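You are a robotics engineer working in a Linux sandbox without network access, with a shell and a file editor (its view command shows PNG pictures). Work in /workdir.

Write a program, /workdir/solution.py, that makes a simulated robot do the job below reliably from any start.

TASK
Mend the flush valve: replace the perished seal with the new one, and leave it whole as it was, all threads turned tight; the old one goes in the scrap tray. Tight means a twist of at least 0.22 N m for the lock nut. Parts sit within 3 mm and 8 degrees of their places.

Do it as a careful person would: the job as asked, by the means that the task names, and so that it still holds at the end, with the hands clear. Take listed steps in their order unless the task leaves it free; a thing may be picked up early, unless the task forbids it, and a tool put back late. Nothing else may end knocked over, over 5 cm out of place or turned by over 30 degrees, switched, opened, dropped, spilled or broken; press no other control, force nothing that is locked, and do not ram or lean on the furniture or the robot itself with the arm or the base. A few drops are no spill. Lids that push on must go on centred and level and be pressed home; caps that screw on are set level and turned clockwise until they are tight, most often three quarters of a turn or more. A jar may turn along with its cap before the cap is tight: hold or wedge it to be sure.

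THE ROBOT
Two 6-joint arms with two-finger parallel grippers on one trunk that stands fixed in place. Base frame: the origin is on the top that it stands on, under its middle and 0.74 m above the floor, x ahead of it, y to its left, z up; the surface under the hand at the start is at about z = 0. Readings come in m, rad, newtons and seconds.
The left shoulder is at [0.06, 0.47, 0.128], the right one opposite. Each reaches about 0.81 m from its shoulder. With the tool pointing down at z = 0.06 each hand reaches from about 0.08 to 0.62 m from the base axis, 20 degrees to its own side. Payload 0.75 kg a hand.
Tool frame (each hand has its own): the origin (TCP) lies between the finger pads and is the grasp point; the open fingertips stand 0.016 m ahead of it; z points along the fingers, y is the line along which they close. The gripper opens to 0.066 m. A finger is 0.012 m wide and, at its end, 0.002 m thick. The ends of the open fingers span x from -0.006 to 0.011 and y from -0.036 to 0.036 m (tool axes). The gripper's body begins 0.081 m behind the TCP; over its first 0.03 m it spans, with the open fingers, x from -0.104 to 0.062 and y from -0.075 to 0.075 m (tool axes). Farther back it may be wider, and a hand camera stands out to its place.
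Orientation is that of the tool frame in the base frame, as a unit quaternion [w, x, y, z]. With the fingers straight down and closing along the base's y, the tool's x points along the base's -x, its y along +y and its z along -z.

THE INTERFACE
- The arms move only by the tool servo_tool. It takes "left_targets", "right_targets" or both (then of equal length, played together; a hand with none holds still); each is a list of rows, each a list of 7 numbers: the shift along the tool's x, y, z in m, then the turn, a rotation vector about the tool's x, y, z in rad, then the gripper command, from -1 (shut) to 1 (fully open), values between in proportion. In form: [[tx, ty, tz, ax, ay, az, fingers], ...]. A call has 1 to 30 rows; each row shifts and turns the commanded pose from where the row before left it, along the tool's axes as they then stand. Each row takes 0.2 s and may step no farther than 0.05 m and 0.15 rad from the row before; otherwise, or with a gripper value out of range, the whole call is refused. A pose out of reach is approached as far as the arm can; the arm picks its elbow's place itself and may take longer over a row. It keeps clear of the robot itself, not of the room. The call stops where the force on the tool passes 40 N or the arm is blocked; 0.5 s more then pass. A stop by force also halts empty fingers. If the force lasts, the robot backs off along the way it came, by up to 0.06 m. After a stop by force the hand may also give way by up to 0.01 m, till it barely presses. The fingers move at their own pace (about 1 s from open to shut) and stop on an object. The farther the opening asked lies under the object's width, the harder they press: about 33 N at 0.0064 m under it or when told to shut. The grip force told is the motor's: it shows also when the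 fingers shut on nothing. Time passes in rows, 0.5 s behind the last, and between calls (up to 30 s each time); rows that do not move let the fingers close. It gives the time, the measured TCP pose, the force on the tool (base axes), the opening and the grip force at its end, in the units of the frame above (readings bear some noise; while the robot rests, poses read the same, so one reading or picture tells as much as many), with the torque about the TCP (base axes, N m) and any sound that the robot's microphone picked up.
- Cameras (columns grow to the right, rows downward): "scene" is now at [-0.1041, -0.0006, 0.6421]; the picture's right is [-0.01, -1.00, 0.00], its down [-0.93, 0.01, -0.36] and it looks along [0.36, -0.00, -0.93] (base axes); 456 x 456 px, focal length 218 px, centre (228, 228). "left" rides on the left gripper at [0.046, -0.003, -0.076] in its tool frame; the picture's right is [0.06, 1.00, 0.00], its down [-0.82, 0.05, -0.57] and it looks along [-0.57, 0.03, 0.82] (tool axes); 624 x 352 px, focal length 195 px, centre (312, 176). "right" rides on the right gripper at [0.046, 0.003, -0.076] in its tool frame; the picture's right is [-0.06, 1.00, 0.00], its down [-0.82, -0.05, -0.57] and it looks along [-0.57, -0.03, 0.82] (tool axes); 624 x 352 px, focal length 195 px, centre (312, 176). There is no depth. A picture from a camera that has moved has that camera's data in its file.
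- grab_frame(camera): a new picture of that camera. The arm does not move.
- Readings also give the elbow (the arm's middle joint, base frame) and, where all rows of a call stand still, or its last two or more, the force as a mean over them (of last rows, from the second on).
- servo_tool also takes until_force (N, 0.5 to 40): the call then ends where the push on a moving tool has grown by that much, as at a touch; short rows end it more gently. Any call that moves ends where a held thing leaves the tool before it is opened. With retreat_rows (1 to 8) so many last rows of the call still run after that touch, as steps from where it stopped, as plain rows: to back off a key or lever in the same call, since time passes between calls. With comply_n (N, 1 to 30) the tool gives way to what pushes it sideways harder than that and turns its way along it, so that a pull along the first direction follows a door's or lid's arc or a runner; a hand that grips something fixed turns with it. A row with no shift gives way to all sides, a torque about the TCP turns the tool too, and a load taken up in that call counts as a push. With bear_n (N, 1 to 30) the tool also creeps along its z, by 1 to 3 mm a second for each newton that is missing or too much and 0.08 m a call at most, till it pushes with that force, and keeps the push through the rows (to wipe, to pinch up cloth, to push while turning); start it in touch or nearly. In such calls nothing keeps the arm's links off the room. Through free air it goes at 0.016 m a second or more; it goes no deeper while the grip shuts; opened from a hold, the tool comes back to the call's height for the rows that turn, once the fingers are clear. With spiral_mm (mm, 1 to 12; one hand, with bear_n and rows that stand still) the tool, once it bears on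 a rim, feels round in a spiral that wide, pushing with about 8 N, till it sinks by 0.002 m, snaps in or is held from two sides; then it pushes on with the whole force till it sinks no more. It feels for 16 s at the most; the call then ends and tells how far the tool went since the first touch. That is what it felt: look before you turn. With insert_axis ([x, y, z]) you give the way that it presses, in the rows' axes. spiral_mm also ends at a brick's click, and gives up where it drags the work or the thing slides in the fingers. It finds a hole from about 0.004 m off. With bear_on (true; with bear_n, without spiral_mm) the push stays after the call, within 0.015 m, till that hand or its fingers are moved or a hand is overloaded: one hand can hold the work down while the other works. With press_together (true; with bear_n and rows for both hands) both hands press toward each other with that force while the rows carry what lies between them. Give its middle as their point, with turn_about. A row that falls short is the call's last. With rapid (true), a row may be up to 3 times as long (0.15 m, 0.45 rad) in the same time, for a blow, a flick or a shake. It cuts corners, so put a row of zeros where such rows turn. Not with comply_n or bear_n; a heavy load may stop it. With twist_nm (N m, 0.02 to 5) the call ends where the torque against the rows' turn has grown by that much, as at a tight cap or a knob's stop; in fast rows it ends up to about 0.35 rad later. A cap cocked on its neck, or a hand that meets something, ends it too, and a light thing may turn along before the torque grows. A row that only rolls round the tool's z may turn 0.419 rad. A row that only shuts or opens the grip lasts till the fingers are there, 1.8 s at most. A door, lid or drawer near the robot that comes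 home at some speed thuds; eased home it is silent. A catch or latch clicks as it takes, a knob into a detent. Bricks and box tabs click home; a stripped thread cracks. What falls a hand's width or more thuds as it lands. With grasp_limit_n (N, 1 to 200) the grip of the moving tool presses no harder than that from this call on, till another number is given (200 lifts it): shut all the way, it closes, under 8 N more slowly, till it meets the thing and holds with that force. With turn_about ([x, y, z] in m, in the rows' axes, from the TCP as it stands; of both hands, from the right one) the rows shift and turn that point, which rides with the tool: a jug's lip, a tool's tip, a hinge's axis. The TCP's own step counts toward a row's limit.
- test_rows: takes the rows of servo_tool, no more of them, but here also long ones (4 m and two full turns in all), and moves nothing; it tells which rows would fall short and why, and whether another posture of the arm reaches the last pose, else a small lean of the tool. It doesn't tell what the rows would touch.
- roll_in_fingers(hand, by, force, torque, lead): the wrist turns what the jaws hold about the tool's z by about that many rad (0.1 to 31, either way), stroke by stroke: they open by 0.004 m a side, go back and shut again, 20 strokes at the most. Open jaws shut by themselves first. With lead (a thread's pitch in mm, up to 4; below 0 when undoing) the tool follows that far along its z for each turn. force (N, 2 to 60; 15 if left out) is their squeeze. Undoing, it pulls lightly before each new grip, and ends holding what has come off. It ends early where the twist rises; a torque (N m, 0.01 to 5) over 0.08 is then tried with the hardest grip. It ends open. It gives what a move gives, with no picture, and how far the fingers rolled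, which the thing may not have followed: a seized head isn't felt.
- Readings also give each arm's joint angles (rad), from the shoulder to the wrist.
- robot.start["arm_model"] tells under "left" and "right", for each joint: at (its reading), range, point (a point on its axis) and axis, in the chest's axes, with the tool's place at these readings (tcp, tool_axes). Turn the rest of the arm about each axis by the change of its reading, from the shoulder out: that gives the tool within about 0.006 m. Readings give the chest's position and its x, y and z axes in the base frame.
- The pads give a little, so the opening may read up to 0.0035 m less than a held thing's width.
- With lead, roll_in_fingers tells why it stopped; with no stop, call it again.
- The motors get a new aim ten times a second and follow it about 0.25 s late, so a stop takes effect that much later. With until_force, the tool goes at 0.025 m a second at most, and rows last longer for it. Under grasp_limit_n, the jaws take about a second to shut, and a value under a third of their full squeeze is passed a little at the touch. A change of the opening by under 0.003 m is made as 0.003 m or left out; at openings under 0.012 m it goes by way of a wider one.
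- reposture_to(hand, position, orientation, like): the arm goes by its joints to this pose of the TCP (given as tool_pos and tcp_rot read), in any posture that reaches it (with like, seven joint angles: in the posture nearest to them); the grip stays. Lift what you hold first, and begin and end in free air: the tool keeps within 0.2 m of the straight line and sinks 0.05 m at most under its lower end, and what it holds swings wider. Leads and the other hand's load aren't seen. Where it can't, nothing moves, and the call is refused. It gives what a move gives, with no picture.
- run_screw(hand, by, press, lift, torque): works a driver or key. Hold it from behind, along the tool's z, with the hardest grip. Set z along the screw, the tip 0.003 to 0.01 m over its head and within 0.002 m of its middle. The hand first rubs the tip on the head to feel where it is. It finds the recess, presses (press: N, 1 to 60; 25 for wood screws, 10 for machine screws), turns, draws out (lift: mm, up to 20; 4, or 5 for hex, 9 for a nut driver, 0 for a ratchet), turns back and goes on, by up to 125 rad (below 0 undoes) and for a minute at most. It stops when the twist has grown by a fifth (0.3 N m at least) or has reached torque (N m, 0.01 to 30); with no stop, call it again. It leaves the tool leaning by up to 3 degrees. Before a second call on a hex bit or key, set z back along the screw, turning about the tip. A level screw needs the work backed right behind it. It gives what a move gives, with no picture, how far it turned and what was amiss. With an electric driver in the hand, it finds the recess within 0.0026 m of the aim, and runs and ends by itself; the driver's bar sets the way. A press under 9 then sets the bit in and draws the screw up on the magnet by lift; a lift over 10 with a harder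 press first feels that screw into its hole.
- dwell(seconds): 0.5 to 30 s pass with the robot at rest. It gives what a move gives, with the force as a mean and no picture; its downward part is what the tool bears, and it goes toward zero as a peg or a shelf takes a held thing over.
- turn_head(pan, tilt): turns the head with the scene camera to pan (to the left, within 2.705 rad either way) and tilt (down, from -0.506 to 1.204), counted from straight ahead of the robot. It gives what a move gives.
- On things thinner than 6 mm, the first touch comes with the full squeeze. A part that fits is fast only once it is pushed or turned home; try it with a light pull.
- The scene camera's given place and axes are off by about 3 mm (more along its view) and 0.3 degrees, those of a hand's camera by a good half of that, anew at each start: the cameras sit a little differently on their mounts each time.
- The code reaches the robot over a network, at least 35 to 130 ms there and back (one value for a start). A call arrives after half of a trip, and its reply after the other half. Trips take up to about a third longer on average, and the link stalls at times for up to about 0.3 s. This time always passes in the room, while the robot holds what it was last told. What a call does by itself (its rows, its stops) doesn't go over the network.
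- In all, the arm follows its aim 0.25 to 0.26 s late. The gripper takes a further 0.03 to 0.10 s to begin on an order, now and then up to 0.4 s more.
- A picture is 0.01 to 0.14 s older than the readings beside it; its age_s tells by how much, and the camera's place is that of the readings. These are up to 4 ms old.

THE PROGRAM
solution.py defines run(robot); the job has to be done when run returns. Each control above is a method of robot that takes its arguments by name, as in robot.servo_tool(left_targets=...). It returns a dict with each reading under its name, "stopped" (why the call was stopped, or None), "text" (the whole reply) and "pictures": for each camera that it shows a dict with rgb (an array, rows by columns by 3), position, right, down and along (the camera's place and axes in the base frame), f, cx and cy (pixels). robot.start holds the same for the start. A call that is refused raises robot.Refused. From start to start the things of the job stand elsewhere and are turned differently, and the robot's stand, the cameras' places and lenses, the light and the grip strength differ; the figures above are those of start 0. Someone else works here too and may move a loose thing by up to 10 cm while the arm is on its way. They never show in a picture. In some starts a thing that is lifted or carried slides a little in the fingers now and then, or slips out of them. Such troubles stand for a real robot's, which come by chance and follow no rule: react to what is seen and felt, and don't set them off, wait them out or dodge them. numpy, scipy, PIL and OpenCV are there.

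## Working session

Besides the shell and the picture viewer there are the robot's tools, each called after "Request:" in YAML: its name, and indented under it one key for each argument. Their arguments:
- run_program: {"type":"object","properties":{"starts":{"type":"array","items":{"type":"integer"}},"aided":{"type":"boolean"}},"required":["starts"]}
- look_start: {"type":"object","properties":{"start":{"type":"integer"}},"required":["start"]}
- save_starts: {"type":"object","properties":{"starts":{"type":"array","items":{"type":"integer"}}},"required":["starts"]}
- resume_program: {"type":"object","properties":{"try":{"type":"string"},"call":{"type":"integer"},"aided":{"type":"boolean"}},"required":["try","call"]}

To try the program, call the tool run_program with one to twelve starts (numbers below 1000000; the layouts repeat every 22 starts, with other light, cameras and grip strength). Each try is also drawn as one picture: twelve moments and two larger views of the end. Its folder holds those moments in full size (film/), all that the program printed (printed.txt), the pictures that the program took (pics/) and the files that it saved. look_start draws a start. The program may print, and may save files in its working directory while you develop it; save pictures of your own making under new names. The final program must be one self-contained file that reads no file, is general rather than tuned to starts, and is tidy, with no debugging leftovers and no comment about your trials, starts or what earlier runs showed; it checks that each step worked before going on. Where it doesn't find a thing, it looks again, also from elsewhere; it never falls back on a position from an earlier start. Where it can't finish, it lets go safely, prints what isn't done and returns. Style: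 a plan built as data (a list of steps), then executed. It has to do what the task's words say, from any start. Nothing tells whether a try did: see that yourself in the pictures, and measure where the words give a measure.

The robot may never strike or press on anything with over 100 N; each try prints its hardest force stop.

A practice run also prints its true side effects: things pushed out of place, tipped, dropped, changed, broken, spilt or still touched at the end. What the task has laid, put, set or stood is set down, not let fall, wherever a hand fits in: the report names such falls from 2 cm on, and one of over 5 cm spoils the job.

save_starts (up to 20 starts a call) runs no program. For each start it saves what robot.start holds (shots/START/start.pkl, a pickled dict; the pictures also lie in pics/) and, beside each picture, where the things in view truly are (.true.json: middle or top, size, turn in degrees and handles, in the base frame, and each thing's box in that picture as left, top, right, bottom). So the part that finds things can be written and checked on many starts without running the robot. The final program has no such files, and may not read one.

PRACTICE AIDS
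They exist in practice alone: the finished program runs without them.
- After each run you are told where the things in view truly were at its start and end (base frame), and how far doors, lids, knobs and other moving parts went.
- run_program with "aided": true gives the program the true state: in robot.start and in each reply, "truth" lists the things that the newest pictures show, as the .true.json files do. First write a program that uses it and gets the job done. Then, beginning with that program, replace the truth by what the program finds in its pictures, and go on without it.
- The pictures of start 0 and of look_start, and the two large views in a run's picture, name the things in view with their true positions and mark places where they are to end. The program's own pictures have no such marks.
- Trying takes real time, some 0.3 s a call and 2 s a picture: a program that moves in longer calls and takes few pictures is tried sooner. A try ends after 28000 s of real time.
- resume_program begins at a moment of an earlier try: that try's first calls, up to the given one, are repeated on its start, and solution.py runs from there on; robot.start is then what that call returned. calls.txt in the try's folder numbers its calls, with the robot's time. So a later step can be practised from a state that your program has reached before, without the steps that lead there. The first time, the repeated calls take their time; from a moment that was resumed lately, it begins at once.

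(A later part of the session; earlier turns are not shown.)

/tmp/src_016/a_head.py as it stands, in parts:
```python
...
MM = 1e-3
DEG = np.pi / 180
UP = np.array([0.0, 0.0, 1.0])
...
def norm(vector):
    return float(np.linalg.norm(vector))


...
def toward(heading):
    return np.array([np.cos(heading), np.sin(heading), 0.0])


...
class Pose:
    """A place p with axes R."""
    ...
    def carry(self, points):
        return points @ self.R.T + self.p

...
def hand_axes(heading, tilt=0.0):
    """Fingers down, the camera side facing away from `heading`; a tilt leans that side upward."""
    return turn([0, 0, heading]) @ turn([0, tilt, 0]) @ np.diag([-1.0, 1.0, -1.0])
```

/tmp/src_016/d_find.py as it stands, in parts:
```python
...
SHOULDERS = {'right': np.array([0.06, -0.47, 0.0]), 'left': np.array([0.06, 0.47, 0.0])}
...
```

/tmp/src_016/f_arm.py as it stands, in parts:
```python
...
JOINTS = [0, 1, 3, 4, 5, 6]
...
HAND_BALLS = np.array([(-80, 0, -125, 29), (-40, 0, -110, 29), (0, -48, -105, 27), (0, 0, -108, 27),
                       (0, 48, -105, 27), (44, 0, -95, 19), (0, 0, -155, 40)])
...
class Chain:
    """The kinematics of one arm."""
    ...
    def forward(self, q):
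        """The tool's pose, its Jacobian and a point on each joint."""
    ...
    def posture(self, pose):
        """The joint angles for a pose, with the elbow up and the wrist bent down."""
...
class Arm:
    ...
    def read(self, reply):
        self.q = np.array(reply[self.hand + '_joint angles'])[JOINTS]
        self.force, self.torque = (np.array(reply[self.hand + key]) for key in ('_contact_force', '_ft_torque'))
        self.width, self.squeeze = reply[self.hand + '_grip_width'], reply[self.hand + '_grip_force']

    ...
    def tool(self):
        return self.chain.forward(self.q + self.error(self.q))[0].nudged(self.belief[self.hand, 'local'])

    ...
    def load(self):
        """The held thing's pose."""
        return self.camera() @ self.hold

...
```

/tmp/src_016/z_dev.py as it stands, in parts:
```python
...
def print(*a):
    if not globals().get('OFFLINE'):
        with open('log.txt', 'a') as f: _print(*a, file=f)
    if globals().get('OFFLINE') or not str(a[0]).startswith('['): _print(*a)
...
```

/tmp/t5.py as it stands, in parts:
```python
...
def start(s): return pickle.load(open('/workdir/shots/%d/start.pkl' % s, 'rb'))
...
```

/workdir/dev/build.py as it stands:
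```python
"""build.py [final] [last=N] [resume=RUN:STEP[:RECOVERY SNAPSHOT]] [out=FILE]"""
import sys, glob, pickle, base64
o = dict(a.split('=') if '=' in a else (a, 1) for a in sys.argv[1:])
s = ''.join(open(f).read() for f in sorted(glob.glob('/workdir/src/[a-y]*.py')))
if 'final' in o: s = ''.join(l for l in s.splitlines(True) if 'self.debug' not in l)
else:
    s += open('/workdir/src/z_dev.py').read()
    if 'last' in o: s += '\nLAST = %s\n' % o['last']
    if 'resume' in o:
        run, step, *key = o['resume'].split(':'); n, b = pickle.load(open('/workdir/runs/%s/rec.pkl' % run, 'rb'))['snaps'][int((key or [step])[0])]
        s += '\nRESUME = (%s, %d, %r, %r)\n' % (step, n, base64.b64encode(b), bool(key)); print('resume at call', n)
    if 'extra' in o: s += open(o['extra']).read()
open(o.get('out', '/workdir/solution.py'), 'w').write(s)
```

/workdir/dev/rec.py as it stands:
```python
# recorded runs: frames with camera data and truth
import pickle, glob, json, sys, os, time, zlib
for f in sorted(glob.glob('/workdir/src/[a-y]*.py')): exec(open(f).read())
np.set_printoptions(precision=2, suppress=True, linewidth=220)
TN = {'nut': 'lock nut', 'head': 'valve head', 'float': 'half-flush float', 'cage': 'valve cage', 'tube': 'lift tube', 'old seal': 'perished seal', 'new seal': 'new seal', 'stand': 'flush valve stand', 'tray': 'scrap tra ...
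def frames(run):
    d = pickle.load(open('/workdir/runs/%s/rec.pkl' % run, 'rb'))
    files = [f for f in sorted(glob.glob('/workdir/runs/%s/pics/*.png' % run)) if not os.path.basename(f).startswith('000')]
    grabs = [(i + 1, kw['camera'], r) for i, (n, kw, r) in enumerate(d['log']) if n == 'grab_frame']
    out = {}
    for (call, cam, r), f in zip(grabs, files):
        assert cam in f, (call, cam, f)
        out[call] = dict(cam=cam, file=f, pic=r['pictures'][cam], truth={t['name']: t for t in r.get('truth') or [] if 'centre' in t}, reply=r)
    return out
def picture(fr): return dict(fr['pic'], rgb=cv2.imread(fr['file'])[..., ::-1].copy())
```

```bash
cd /workdir && cat dev/views.py dev/raw.py; cat dev/fev.py | head -40; grep -n -E "search|sight (tube|cage)|While|move" runs/016_start0/log.txt | awk -F'[][ ]' '$2>=266 && $2<=300' | cut -c1-190 | head -30
```

```text
exec(open('/workdir/dev/rec.py').read())
def thaw(o):
    if isinstance(o, tuple) and len(o) == 3 and isinstance(o[0], str) and o[0] == 'OBJ':
        x = object.__new__(globals()[o[1]]); x.__dict__.update({k: thaw(v) for k, v in o[2].items()}); return x
    if isinstance(o, dict): return {k: thaw(v) for k, v in o.items()}
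    if isinstance(o, np.ndarray) and o.dtype == np.float16: return o.astype(np.float32)
    return o
def job_at(run, call, cache={}):
    if run not in cache: cache[run] = pickle.load(open('/workdir/runs/%s/rec.pkl' % run, 'rb'))['snaps']
    n, b = max((v for v in cache[run].values() if v[0] < call), key=lambda v: v[0])
    job = thaw(pickle.loads(zlib.decompress(b))); job.arms = job.right, job.left
    for a in job.arms: a.belief = job.bench.belief
    return job
def view_at(run, call, fr):
    job = job_at(run, call); p = picture(fr)
    if fr['cam'] == 'scene': return job, None, View(p, camera_pose(p))
    arm = getattr(job, fr['cam']); arm.held = None
    log = view_at.logs.setdefault(run, None) or pickle.load(open('/workdir/runs/%s/rec.pkl' % run, 'rb'))['log']; view_at.logs[run] = log
    arm.read(next(r for n, k, r in log[call - 1::-1] if 'left_joint angles' in r))
    class R:
        def grab_frame(s, camera): return dict(pictures={camera: p})
    arm.robot = R()
    return job, arm, arm.look()
view_at.logs = {}
def true_pose(t): return upright(np.r_[t['centre'][:2], t['foot_top_z'][0]], t['yaw'] * DEG)
# raw.py RUN:CALL[:NAME] ... -> montage of the raw frames, true place circled
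import sys; args=sys.argv[1:]; sys.argv=['x']
exec(open('/workdir/dev/views.py').read())
tiles=[]
for a in args:
    run,c,*name=a.split(':'); c=int(c); fr=frames(run)[c]; job,arm,v=view_at(run,c,fr); im=cv2.imread(fr['file'])
    for n in name:
        cv2.circle(im,tuple(v.pixels(true_pose(fr['truth'][TN[n]]).p).round().astype(int)),25,(0,0,255),1)
    t=np.zeros((456,624,3),np.uint8); t[:im.shape[0],:im.shape[1]]=im; cv2.putText(t,a,(5,450),0,.5,(0,255,255)); tiles.append(t)
while len(tiles)%3: tiles.append(tiles[0]*0)
cv2.imwrite('/tmp/show.png',np.vstack([np.hstack(tiles[i:i+3]) for i in range(0,len(tiles),3)]))
import pickle,sys,numpy as np
np.set_printoptions(precision=0,suppress=True,linewidth=200)
D=[x for f in sys.argv[2:] for x in pickle.load(open(f,'rb'))]
def good(x,c):
    t=x['truth']
    if not t: return False
    tilt=np.degrees(np.arccos(np.clip(c['axis'][2],-1,1))); T=t['tilt']
    if x['name'] not in ('head','cage','tube'): T=min(T,180-T); tilt=min(tilt,180-tilt)
    return np.linalg.norm((c['mid']-t['centre'])[:2])<.022 and (abs(tilt-T)<14 or x['cam']=='scene')
merit=eval('lambda c: '+sys.argv[1])
f=lambda c: 'none' if c is None else '%.2f L%3.0f z%2.0f ov%.2f sh%.2f su%2.0f li%.2f n%3d'%(merit(c),np.degrees(c['lean']),c['level']*1e3,c['ov'],c['sh'],min(c['su'],99),c['like'],c['n'])
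for x in D:
    G=max([c for c in x['C'] if good(x,c)],key=merit,default=None); B=max([c for c in x['C'] if not good(x,c)],key=merit,default=None)
    t=x['truth']; flag='ok ' if G and (not B or merit(G)>merit(B)) else '-- ' if not x['vis'] else 'BAD'
    print(flag,x['run'][2]+x['run'][9:],x['call'],x['cam'][0],x['kind'][1],x['name'],t and 't%d z%d'%(t['tilt'],t['centre'][2]*1e3),'| G',f(G),'| B',f(B),'' if B is None else 'd%d'%(np.linalg.norm((B['mid']-t['centre'])[:2])*1e3) if t else B['mid']*1e3)
272:[267 -1s]   search tube True [ 186.7 -419.6   20.9] y54 t94.6 T(146 -386 -25 y-121 t98)
273:[268 406s]   move [ 147.6 -388.7  170. ] miss [ 0.7 -3.1 -1.9] F [3.  0.6 1.9] 
274:[269 -1s]   search tube True [ 186.9 -416.5   23.4] y61 t95.6 T(146 -386 -25 y-121 t98)
275:[270 409s]   move [ 118.8 -361.6   64. ] miss [ 21.8 -21.4  38.4] F [-0.3  0.7  2.8] 
276:[271 -1s]   sight tube True ov0.89 sh0.74 su1 n87 moved [-1.   2.3 -1.8] [ 185.9 -414.3   21.6] y66 t98.5 T(146 -386 -25 y-121 t98)
277:[272 411s]   move [ 118.2 -356.9   62.4] miss [ 20.1 -23.8  37.4] F [ 0.2 -3.2  0.1] 
278:[273 -1s]   sight tube True ov0.93 sh0.79 su1 n101 moved [ 0.2  0.2 -0.5] [ 186.  -414.2   21.1] y66 t98.4 T(146 -386 -25 y-121 t98)
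279:[274 412s]   move [ 118.2 -356.9   62. ] miss [ 17.5 -16.7  37.7] F [ 0.1 -2.8  0.8] 
280:[275 -1s]   sight tube True ov0.85 sh0.69 su1 n124 moved [-0.   0.2  0.2] [ 186.  -414.1   21.3] y66 t98.5 T(146 -386 -25 y-121 t98)
281:[276 414s]   move [ 118.1 -356.8   62. ] miss [14.8 -9.9 36.2] F [-0.3 -1.5  1. ] 
282:[277 -1s]   sight tube True ov0.84 sh0.69 su6 n124 moved [-0.4 -0.9 -0.1] [ 185.9 -414.7   21.2] y66 t98.6 T(146 -386 -25 y-121 t98)
283:[278 416s]   move [ 118.  -357.4   61.8] miss [11.4 -2.7 33.7] F [ 0.1 -0.2  2. ] 
284:[279 -1s]   sight tube True ov0.86 sh0.74 su1 n133 moved [-0.2  0.  -0.1] [ 185.8 -414.8   21.1] y66 t98.5 T(146 -386 -25 y-121 t98)
285:[280 417s]   move [ 117.8 -357.6   61.8] miss [ 6.4  1.8 31.5] F [0.8 0.9 2.7] 
286:[281 -1s]   sight tube True ov0.93 sh0.77 su4 n142 moved [ 0.1 -0.2  0. ] [ 185.9 -414.7   21.2] y66 t98.7 T(146 -386 -25 y-121 t98)
289:[283 419s]   move [ 124.5 -355.   130. ] miss [ 0.6  1.4 -0.3] F [-1.4  0.  -3.1] 
290:[285 422s]   move [ 117.8 -357.8   61.7] miss [ 2.6  0.3 26.6] F [0.7 0.1 3.1] 
291:[286 -1s]   sight tube True ov0.95 sh0.82 su3 n159 moved [ 0.1 -0.2  0.1] [ 185.9 -414.7   21.3] y66 t98.8 T(146 -386 -25 y-121 t98)
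292:[287 423s]   move [ 117.7 -357.9   61.7] miss [ 2.  -0.9 24.6] F [ 0.5 -0.5  2.9] 
293:[288 -1s]   sight tube True ov0.96 sh0.84 su9 n159 moved [ 0.2 -0.4 -0.1] [ 186.1 -414.8   21.3] y67 t98.9 T(146 -386 -25 y-121 t98)
294:[289 424s]   move [ 117.8 -358.1   61.5] miss [ 1.6 -0.3 25. ] F [0.8 0.8 2.7] 
295:[290 -1s]   sight tube True ov0.96 sh0.81 su1 n159 moved [-0.   0.  -0.1] [ 186.1 -414.9   21.3] y67 t99.0 T(146 -386 -25 y-121 t98)
296:[291 425s]   move [ 117.8 -358.2   61.3] miss [ 1.7 -0.3 25.2] F [0.2 0.6 1.5] 
297:[292 -1s]   sight tube True ov0.96 sh0.82 su1 n159 moved [-0.   0.1 -0.1] [ 186.1 -414.9   21.3] y67 t99.0 T(146 -386 -25 y-121 t98)
298:[293 426s]   move [ 117.7 -358.3   61.2] miss [ 1.8 -0.6 25.3] F [1.1 1.1 2.5] 
299:[294 -1s]   sight tube True ov0.95 sh0.83 su1 n159 moved [-0. -0. -0.] [ 186.1 -414.9   21.3] y67 t99.1 T(146 -386 -25 y-121 t98)
300:[295 427s]   move [ 117.7 -358.3   61.1] miss [ 1.8 -0.6 25.4] F [-0.1  0.3  2.3] 
301:[296 -1s]   sight tube True ov0.93 sh0.82 su1 n159 moved [-0.  0. -0.] [ 186.1 -414.9   21.3] y67 t99.1 T(146 -386 -25 y-121 t98)
304:[298 429s]   move [ 120.5 -358.   130. ] miss [-0.5 -0.3 -1.4] F [ 0.1 -0.3 -4.5] 
305:[300 431s]   move [ 117.7 -358.4   61.1] miss [ 0.6 -1.9 29.6] F [1.6 0.8 2.5] 
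```

```bash
cd /workdir && python3 dev/build.py
```

```text
(no output)
```

Request:
run_program:
  starts: [220,221,222,223,224,225,226,227,228,229,230,231]

```text
start 220: the program ran to its end; ended at 574 s after 447 calls; force stops 0; side effects: none; picture: runs/017_start220/film.png
truly, at the start (base frame, m): new seal middle [0.182, -0.066, 0.026], turned 61.0 degrees; valve cage middle [0.035, -0.15, 0.074], turned 90.0 degrees; half-flush float middle [0.035, -0.15, 0.126], turned 90.0 degrees; valve head middle [0.035, -0.15, 0.163], turned 90.0 degrees; lock nut middle [0.035, -0.15, 0.18], turned 90.0 degrees; scrap tray top [0.173, 0.067, 0.003], turned 74.0 degrees; filter mat middle [0.23, -0.57, 0.008], turned 93.0 degrees
truly, at the end (base frame, m): new seal middle [0.036, -0.15, 0.058], turned 111.0 degrees; valve cage middle [0.036, -0.15, 0.074], turned 90.0 degrees; half-flush float middle [0.035, -0.15, 0.126], turned 89.0 degrees; valve head middle [0.035, -0.149, 0.163], turned 90.0 degrees; lock nut middle [0.035, -0.15, 0.18], turned -74.0 degrees; perished seal middle [0.172, 0.071, 0.005], turned 102.0 degrees; scrap tray top [0.172, 0.071, 0.003], turned 74.0 degrees; filter mat middle [0.23, -0.57, 0.008], turned 93.0 degrees
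The valve has its new seal and its nut is tight; the old seal is in the scrap tray.

start 221: the program ran to its end; ended at 610 s after 455 calls; force stops 0; side effects: none; picture: runs/017_start221/film.png
truly, at the start (base frame, m): new seal middle [0.102, 0.02, 0.026], turned 104.0 degrees; valve cage middle [0.035, -0.15, 0.074], turned 90.0 degrees; half-flush float middle [0.035, -0.15, 0.126], turned 90.0 degrees; valve head middle [0.035, -0.15, 0.163], turned 90.0 degrees; lock nut middle [0.035, -0.15, 0.18], turned 90.0 degrees; scrap tray top [0.088, 0.157, 0.003], turned -7.0 degrees; filter mat middle [0.23, -0.57, 0.008], turned 93.0 degrees
truly, at the end (base frame, m): new seal middle [0.036, -0.149, 0.058], turned 134.0 degrees; valve cage middle [0.036, -0.15, 0.074], turned 89.0 degrees; half-flush float middle [0.036, -0.151, 0.126], turned 90.0 degrees; valve head middle [0.035, -0.15, 0.163], turned 93.0 degrees; lock nut middle [0.035, -0.15, 0.18], turned -71.0 degrees; perished seal middle [0.084, 0.157, 0.005], turned 30.0 degrees; scrap tray top [0.084, 0.156, 0.003], turned -7.0 degrees; filter mat middle [0.23, -0.57, 0.008], turned 93.0 degrees
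The valve has its new seal and its nut is tight; the old seal is in the scrap tray.

start 222: the program ran to its end; ended at 580 s after 444 calls; force stops 0; side effects: none; picture: runs/017_start222/film.png
truly, at the start (base frame, m): new seal middle [0.144, 0.075, 0.026], turned 104.0 degrees; valve cage middle [0.035, -0.15, 0.074], turned 90.0 degrees; half-flush float middle [0.035, -0.15, 0.126], turned 90.0 degrees; valve head middle [0.035, -0.15, 0.163], turned 90.0 degrees; lock nut middle [0.035, -0.15, 0.18], turned 90.0 degrees; scrap tray top [0.082, 0.203, 0.003], turned 99.0 degrees; filter mat middle [0.23, -0.57, 0.008], turned 93.0 degrees
truly, at the end (base frame, m): new seal middle [0.034, -0.15, 0.058], turned 117.0 degrees; valve cage middle [0.034, -0.15, 0.074], turned 92.0 degrees; half-flush float middle [0.033, -0.151, 0.126], turned 94.0 degrees; valve head middle [0.033, -0.151, 0.163], turned 92.0 degrees; lock nut middle [0.034, -0.151, 0.18], turned -60.0 degrees; perished seal middle [0.08, 0.208, 0.005], turned -49.0 degrees; scrap tray top [0.081, 0.207, 0.003], turned 99.0 degrees; filter mat middle [0.23, -0.57, 0.008], turned 93.0 degrees; scrap tray middle [0.081, 0.207, 0.014], turned 99.0 degrees
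The valve has its new seal and its nut is tight; the old seal is in the scrap tray.

start 223: the program ran to its end; ended at 587 s after 447 calls; force stops 0; side effects: none; picture: runs/017_start223/film.png
truly, at the start (base frame, m): new seal middle [0.179, 0.066, 0.026], turned 53.0 degrees; valve cage middle [0.085, -0.15, 0.074], turned 90.0 degrees; half-flush float middle [0.085, -0.15, 0.126], turned 90.0 degrees; valve head middle [0.085, -0.15, 0.163], turned 90.0 degrees; lock nut middle [0.085, -0.15, 0.18], turned 90.0 degrees; scrap tray top [0.103, 0.221, 0.003], turned 81.0 degrees; flush valve stand middle [0.085, -0.15, 0.094], turned 90.0 degrees; filter mat middle [0.28, -0.57, 0.008], turned 93.0 degrees
truly, at the end (base frame, m): new seal middle [0.085, -0.149, 0.058], turned 62.0 degrees; valve cage middle [0.085, -0.149, 0.074], turned 90.0 degrees; half-flush float middle [0.085, -0.149, 0.126], turned 90.0 degrees; valve head middle [0.085, -0.151, 0.163], turned 93.0 degrees; lock nut middle [0.085, -0.15, 0.18], turned -57.0 degrees; perished seal middle [0.102, 0.224, 0.005], turned 122.0 degrees; scrap tray top [0.103, 0.226, 0.003], turned 82.0 degrees; filter mat middle [0.28, -0.57, 0.008], turned 93.0 degrees; scrap tray middle [0.103, 0.226, 0.014], turned 82.0 degrees
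The valve has its new seal and its nut is tight; the old seal is in the scrap tray.

start 224: the program ran to its end; ended at 596 s after 441 calls; force stops 0; side effects: none; picture: runs/017_start224/film.png
truly, at the start (base frame, m): new seal middle [0.172, -0.077, 0.026], turned 75.0 degrees; valve cage middle [0.035, -0.15, 0.074], turned 90.0 degrees; half-flush float middle [0.035, -0.15, 0.126], turned 90.0 degrees; valve head middle [0.035, -0.15, 0.163], turned 90.0 degrees; lock nut middle [0.035, -0.15, 0.18], turned 90.0 degrees; scrap tray top [0.179, 0.132, 0.003], turned 72.0 degrees; filter mat middle [0.23, -0.57, 0.008], turned 93.0 degrees
truly, at the end (base frame, m): valve cage middle [0.036, -0.15, 0.074], turned 88.0 degrees; half-flush float middle [0.037, -0.151, 0.126], turned 87.0 degrees; valve head middle [0.035, -0.15, 0.163], turned 87.0 degrees; lock nut middle [0.035, -0.15, 0.18], turned -63.0 degrees; perished seal middle [0.181, 0.137, 0.005], turned 105.0 degrees; scrap tray top [0.181, 0.136, 0.003], turned 71.0 degrees; filter mat middle [0.23, -0.57, 0.008], turned 93.0 degrees; scrap tray middle [0.181, 0.136, 0.014], turned 71.0 degrees
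The valve has its new seal and its nut is tight; the old seal is in the scrap tray.

start 225: the program ran to its end; ended at 600 s after 460 calls; force stops 0; side effects: none; picture: runs/017_start225/film.png
truly, at the start (base frame, m): new seal middle [0.119, 0.038, 0.026], turned 121.0 degrees; valve cage middle [0.035, -0.15, 0.074], turned 90.0 degrees; half-flush float middle [0.035, -0.15, 0.126], turned 90.0 degrees; valve head middle [0.035, -0.15, 0.163], turned 90.0 degrees; lock nut middle [0.035, -0.15, 0.18], turned 90.0 degrees; scrap tray top [0.096, 0.227, 0.003], turned 81.0 degrees; filter mat middle [0.23, -0.57, 0.008], turned 93.0 degrees; scrap tray middle [0.096, 0.227, 0.014], turned 81.0 degrees
truly, at the end (base frame, m): new seal middle [0.035, -0.149, 0.058], turned 133.0 degrees; valve cage middle [0.034, -0.15, 0.074], turned 94.0 degrees; half-flush float middle [0.034, -0.15, 0.126], turned 88.0 degrees; valve head middle [0.036, -0.15, 0.163], turned 91.0 degrees; lock nut middle [0.035, -0.15, 0.18], turned -62.0 degrees; perished seal middle [0.096, 0.232, 0.005], turned 113.0 degrees; scrap tray top [0.096, 0.231, 0.003], turned 82.0 degrees; filter mat middle [0.23, -0.57, 0.008], turned 93.0 degrees; scrap tray middle [0.096, 0.231, 0.014], turned 82.0 degrees
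The valve has its new seal and its nut is tight; the old seal is in the scrap tray.

start 226: the program ran to its end; ended at 604 s after 433 calls; force stops 0; side effects: none; picture: runs/017_start226/film.png
truly, at the start (base frame, m): new seal middle [0.154, 0.037, 0.026], turned 91.0 degrees; valve cage middle [0.035, -0.15, 0.074], turned 90.0 degrees; half-flush float middle [0.035, -0.15, 0.126], turned 90.0 degrees; valve head middle [0.035, -0.15, 0.163], turned 90.0 degrees; lock nut middle [0.035, -0.15, 0.18], turned 90.0 degrees; scrap tray top [0.073, 0.169, 0.003], turned 91.0 degrees; filter mat middle [0.23, -0.57, 0.008], turned 93.0 degrees
truly, at the end (base frame, m): new seal middle [0.036, -0.149, 0.058], turned 106.0 degrees; valve cage middle [0.035, -0.149, 0.074], turned 87.0 degrees; half-flush float middle [0.035, -0.15, 0.126], turned 88.0 degrees; valve head middle [0.035, -0.149, 0.163], turned 87.0 degrees; lock nut middle [0.035, -0.15, 0.18], turned -82.0 degrees; perished seal middle [0.066, 0.171, 0.005], turned 126.0 degrees; scrap tray top [0.073, 0.169, 0.003], turned 91.0 degrees; filter mat middle [0.23, -0.57, 0.008], turned 93.0 degrees
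The valve has its new seal and its nut is tight; the old seal is in the scrap tray.

start 227: the program ran to its end; ended at 579 s after 428 calls; force stops 0; side effects: none; picture: runs/017_start227/film.png
truly, at the start (base frame, m): new seal middle [0.156, -0.064, 0.026], turned 80.0 degrees; valve cage middle [0.035, -0.15, 0.074], turned 90.0 degrees; half-flush float middle [0.035, -0.15, 0.126], turned 90.0 degrees; valve head middle [0.035, -0.15, 0.163], turned 90.0 degrees; lock nut middle [0.035, -0.15, 0.18], turned 90.0 degrees; scrap tray top [0.166, 0.156, 0.003], turned 82.0 degrees; filter mat middle [0.23, -0.57, 0.008], turned 93.0 degrees
truly, at the end (base frame, m): valve cage middle [0.036, -0.15, 0.074], turned 89.0 degrees; half-flush float middle [0.037, -0.15, 0.126], turned 89.0 degrees; valve head middle [0.036, -0.15, 0.163], turned 90.0 degrees; lock nut middle [0.035, -0.15, 0.18], turned -75.0 degrees; perished seal middle [0.164, 0.157, 0.005], turned 113.0 degrees; scrap tray top [0.166, 0.156, 0.003], turned 82.0 degrees; filter mat middle [0.23, -0.57, 0.008], turned 93.0 degrees; scrap tray middle [0.166, 0.156, 0.014], turned 82.0 degrees
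The valve has its new seal and its nut is tight; the old seal is in the scrap tray.

start 228: the program ran to its end; ended at 571 s after 432 calls; force stops 0; side effects: none; picture: runs/017_start228/film.png
truly, at the start (base frame, m): new seal middle [0.165, -0.026, 0.026], turned 111.0 degrees; valve cage middle [0.035, -0.15, 0.074], turned 90.0 degrees; half-flush float middle [0.035, -0.15, 0.126], turned 90.0 degrees; valve head middle [0.035, -0.15, 0.163], turned 90.0 degrees; lock nut middle [0.035, -0.15, 0.18], turned 90.0 degrees; scrap tray top [0.074, 0.212, 0.003], turned 82.0 degrees; filter mat middle [0.23, -0.57, 0.008], turned 93.0 degrees; flush valve stand middle [0.035, -0.15, 0.094], turned 90.0 degrees
truly, at the end (base frame, m): new seal middle [0.035, -0.149, 0.058], turned 128.0 degrees; valve cage middle [0.035, -0.151, 0.074], turned 88.0 degrees; half-flush float middle [0.036, -0.149, 0.126], turned 88.0 degrees; valve head middle [0.035, -0.15, 0.163], turned 111.0 degrees; lock nut middle [0.035, -0.15, 0.18], turned -66.0 degrees; perished seal middle [0.077, 0.213, 0.005], turned 112.0 degrees; scrap tray top [0.074, 0.212, 0.003], turned 82.0 degrees; filter mat middle [0.23, -0.57, 0.008], turned 93.0 degrees; scrap tray middle [0.074, 0.212, 0.014], turned 82.0 degrees
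The valve has its new seal and its nut is tight; the old seal is in the scrap tray.

start 229: the program ran to its end; ended at 620 s after 451 calls; force stops 0; side effects: none; picture: runs/017_start229/film.png
truly, at the start (base frame, m): new seal middle [0.173, -0.045, 0.026], turned 68.0 degrees; valve cage middle [0.035, -0.15, 0.074], turned 90.0 degrees; half-flush float middle [0.035, -0.15, 0.126], turned 90.0 degrees; valve head middle [0.035, -0.15, 0.163], turned 90.0 degrees; lock nut middle [0.035, -0.15, 0.18], turned 90.0 degrees; scrap tray top [0.172, 0.156, 0.003], turned 94.0 degrees; filter mat middle [0.23, -0.57, 0.008], turned 93.0 degrees
truly, at the end (base frame, m): new seal middle [0.035, -0.149, 0.058], turned 87.0 degrees; valve cage middle [0.035, -0.15, 0.074], turned 90.0 degrees; half-flush float middle [0.035, -0.149, 0.126], turned 90.0 degrees; valve head middle [0.035, -0.15, 0.163], turned 92.0 degrees; lock nut middle [0.035, -0.15, 0.18], turned -73.0 degrees; perished seal middle [0.172, 0.159, 0.005], turned 120.0 degrees; scrap tray top [0.172, 0.158, 0.003], turned 94.0 degrees; filter mat middle [0.23, -0.57, 0.008], turned 93.0 degrees; scrap tray middle [0.172, 0.158, 0.014], turned 94.0 degrees
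While trying to put the old seal in the scrap tray: the fingers missed the old seal.
The valve has its new seal and its nut is tight; the old seal is in the scrap tray.

start 230: the program ran to its end; ended at 566 s after 441 calls; force stops 0; side effects: none; picture: runs/017_start230/film.png
truly, at the start (base frame, m): new seal middle [0.259, 0.019, 0.026], turned 77.0 degrees; valve cage middle [0.135, -0.15, 0.074], turned 90.0 degrees; half-flush float middle [0.135, -0.15, 0.126], turned 90.0 degrees; valve head middle [0.135, -0.15, 0.163], turned 90.0 degrees; lock nut middle [0.135, -0.15, 0.18], turned 90.0 degrees; scrap tray top [0.049, 0.148, 0.003], turned 87.0 degrees; filter mat middle [0.33, -0.57, 0.008], turned 93.0 degrees; flush valve stand middle [0.135, -0.15, 0.094], turned 90.0 degrees
truly, at the end (base frame, m): new seal middle [0.136, -0.15, 0.058], turned 85.0 degrees; valve cage middle [0.136, -0.15, 0.074], turned 93.0 degrees; half-flush float middle [0.136, -0.15, 0.126], turned 93.0 degrees; valve head middle [0.136, -0.15, 0.163], turned 95.0 degrees; lock nut middle [0.135, -0.15, 0.18], turned -41.0 degrees; perished seal middle [0.049, 0.151, 0.005], turned 126.0 degrees; scrap tray top [0.049, 0.149, 0.003], turned 87.0 degrees; filter mat middle [0.33, -0.57, 0.008], turned 93.0 degrees; flush valve stand middle [0.135, -0.15, 0.094], turned 90.0 degrees; spare peg middle [0.02, 0.27, 0.018], turned 90.0 degrees
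The valve has its new seal and its nut is tight; the old seal is in the scrap tray.

start 231: the program ran to its end; ended at 610 s after 441 calls; force stops 0; side effects: none; picture: runs/017_start231/film.png
truly, at the start (base frame, m): new seal middle [0.107, 0.032, 0.026], turned 116.0 degrees; valve cage middle [0.035, -0.15, 0.074], turned 90.0 degrees; half-flush float middle [0.035, -0.15, 0.126], turned 90.0 degrees; valve head middle [0.035, -0.15, 0.163], turned 90.0 degrees; lock nut middle [0.035, -0.15, 0.18], turned 90.0 degrees; scrap tray top [0.122, 0.198, 0.003], turned 100.0 degrees; filter mat middle [0.23, -0.57, 0.008], turned 93.0 degrees
truly, at the end (base frame, m): new seal middle [0.035, -0.149, 0.058], turned 124.0 degrees; valve cage middle [0.036, -0.15, 0.074], turned 91.0 degrees; half-flush float middle [0.036, -0.149, 0.126], turned 89.0 degrees; valve head middle [0.036, -0.15, 0.163], turned 89.0 degrees; lock nut middle [0.035, -0.15, 0.18], turned -61.0 degrees; perished seal middle [0.121, 0.203, 0.005], turned 130.0 degrees; scrap tray top [0.122, 0.201, 0.003], turned 100.0 degrees; filter mat middle [0.23, -0.57, 0.008], turned 93.0 degrees; scrap tray middle [0.122, 0.201, 0.014], turned 100.0 degrees
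The valve has its new seal and its nut is tight; the old seal is in the scrap tray.
```

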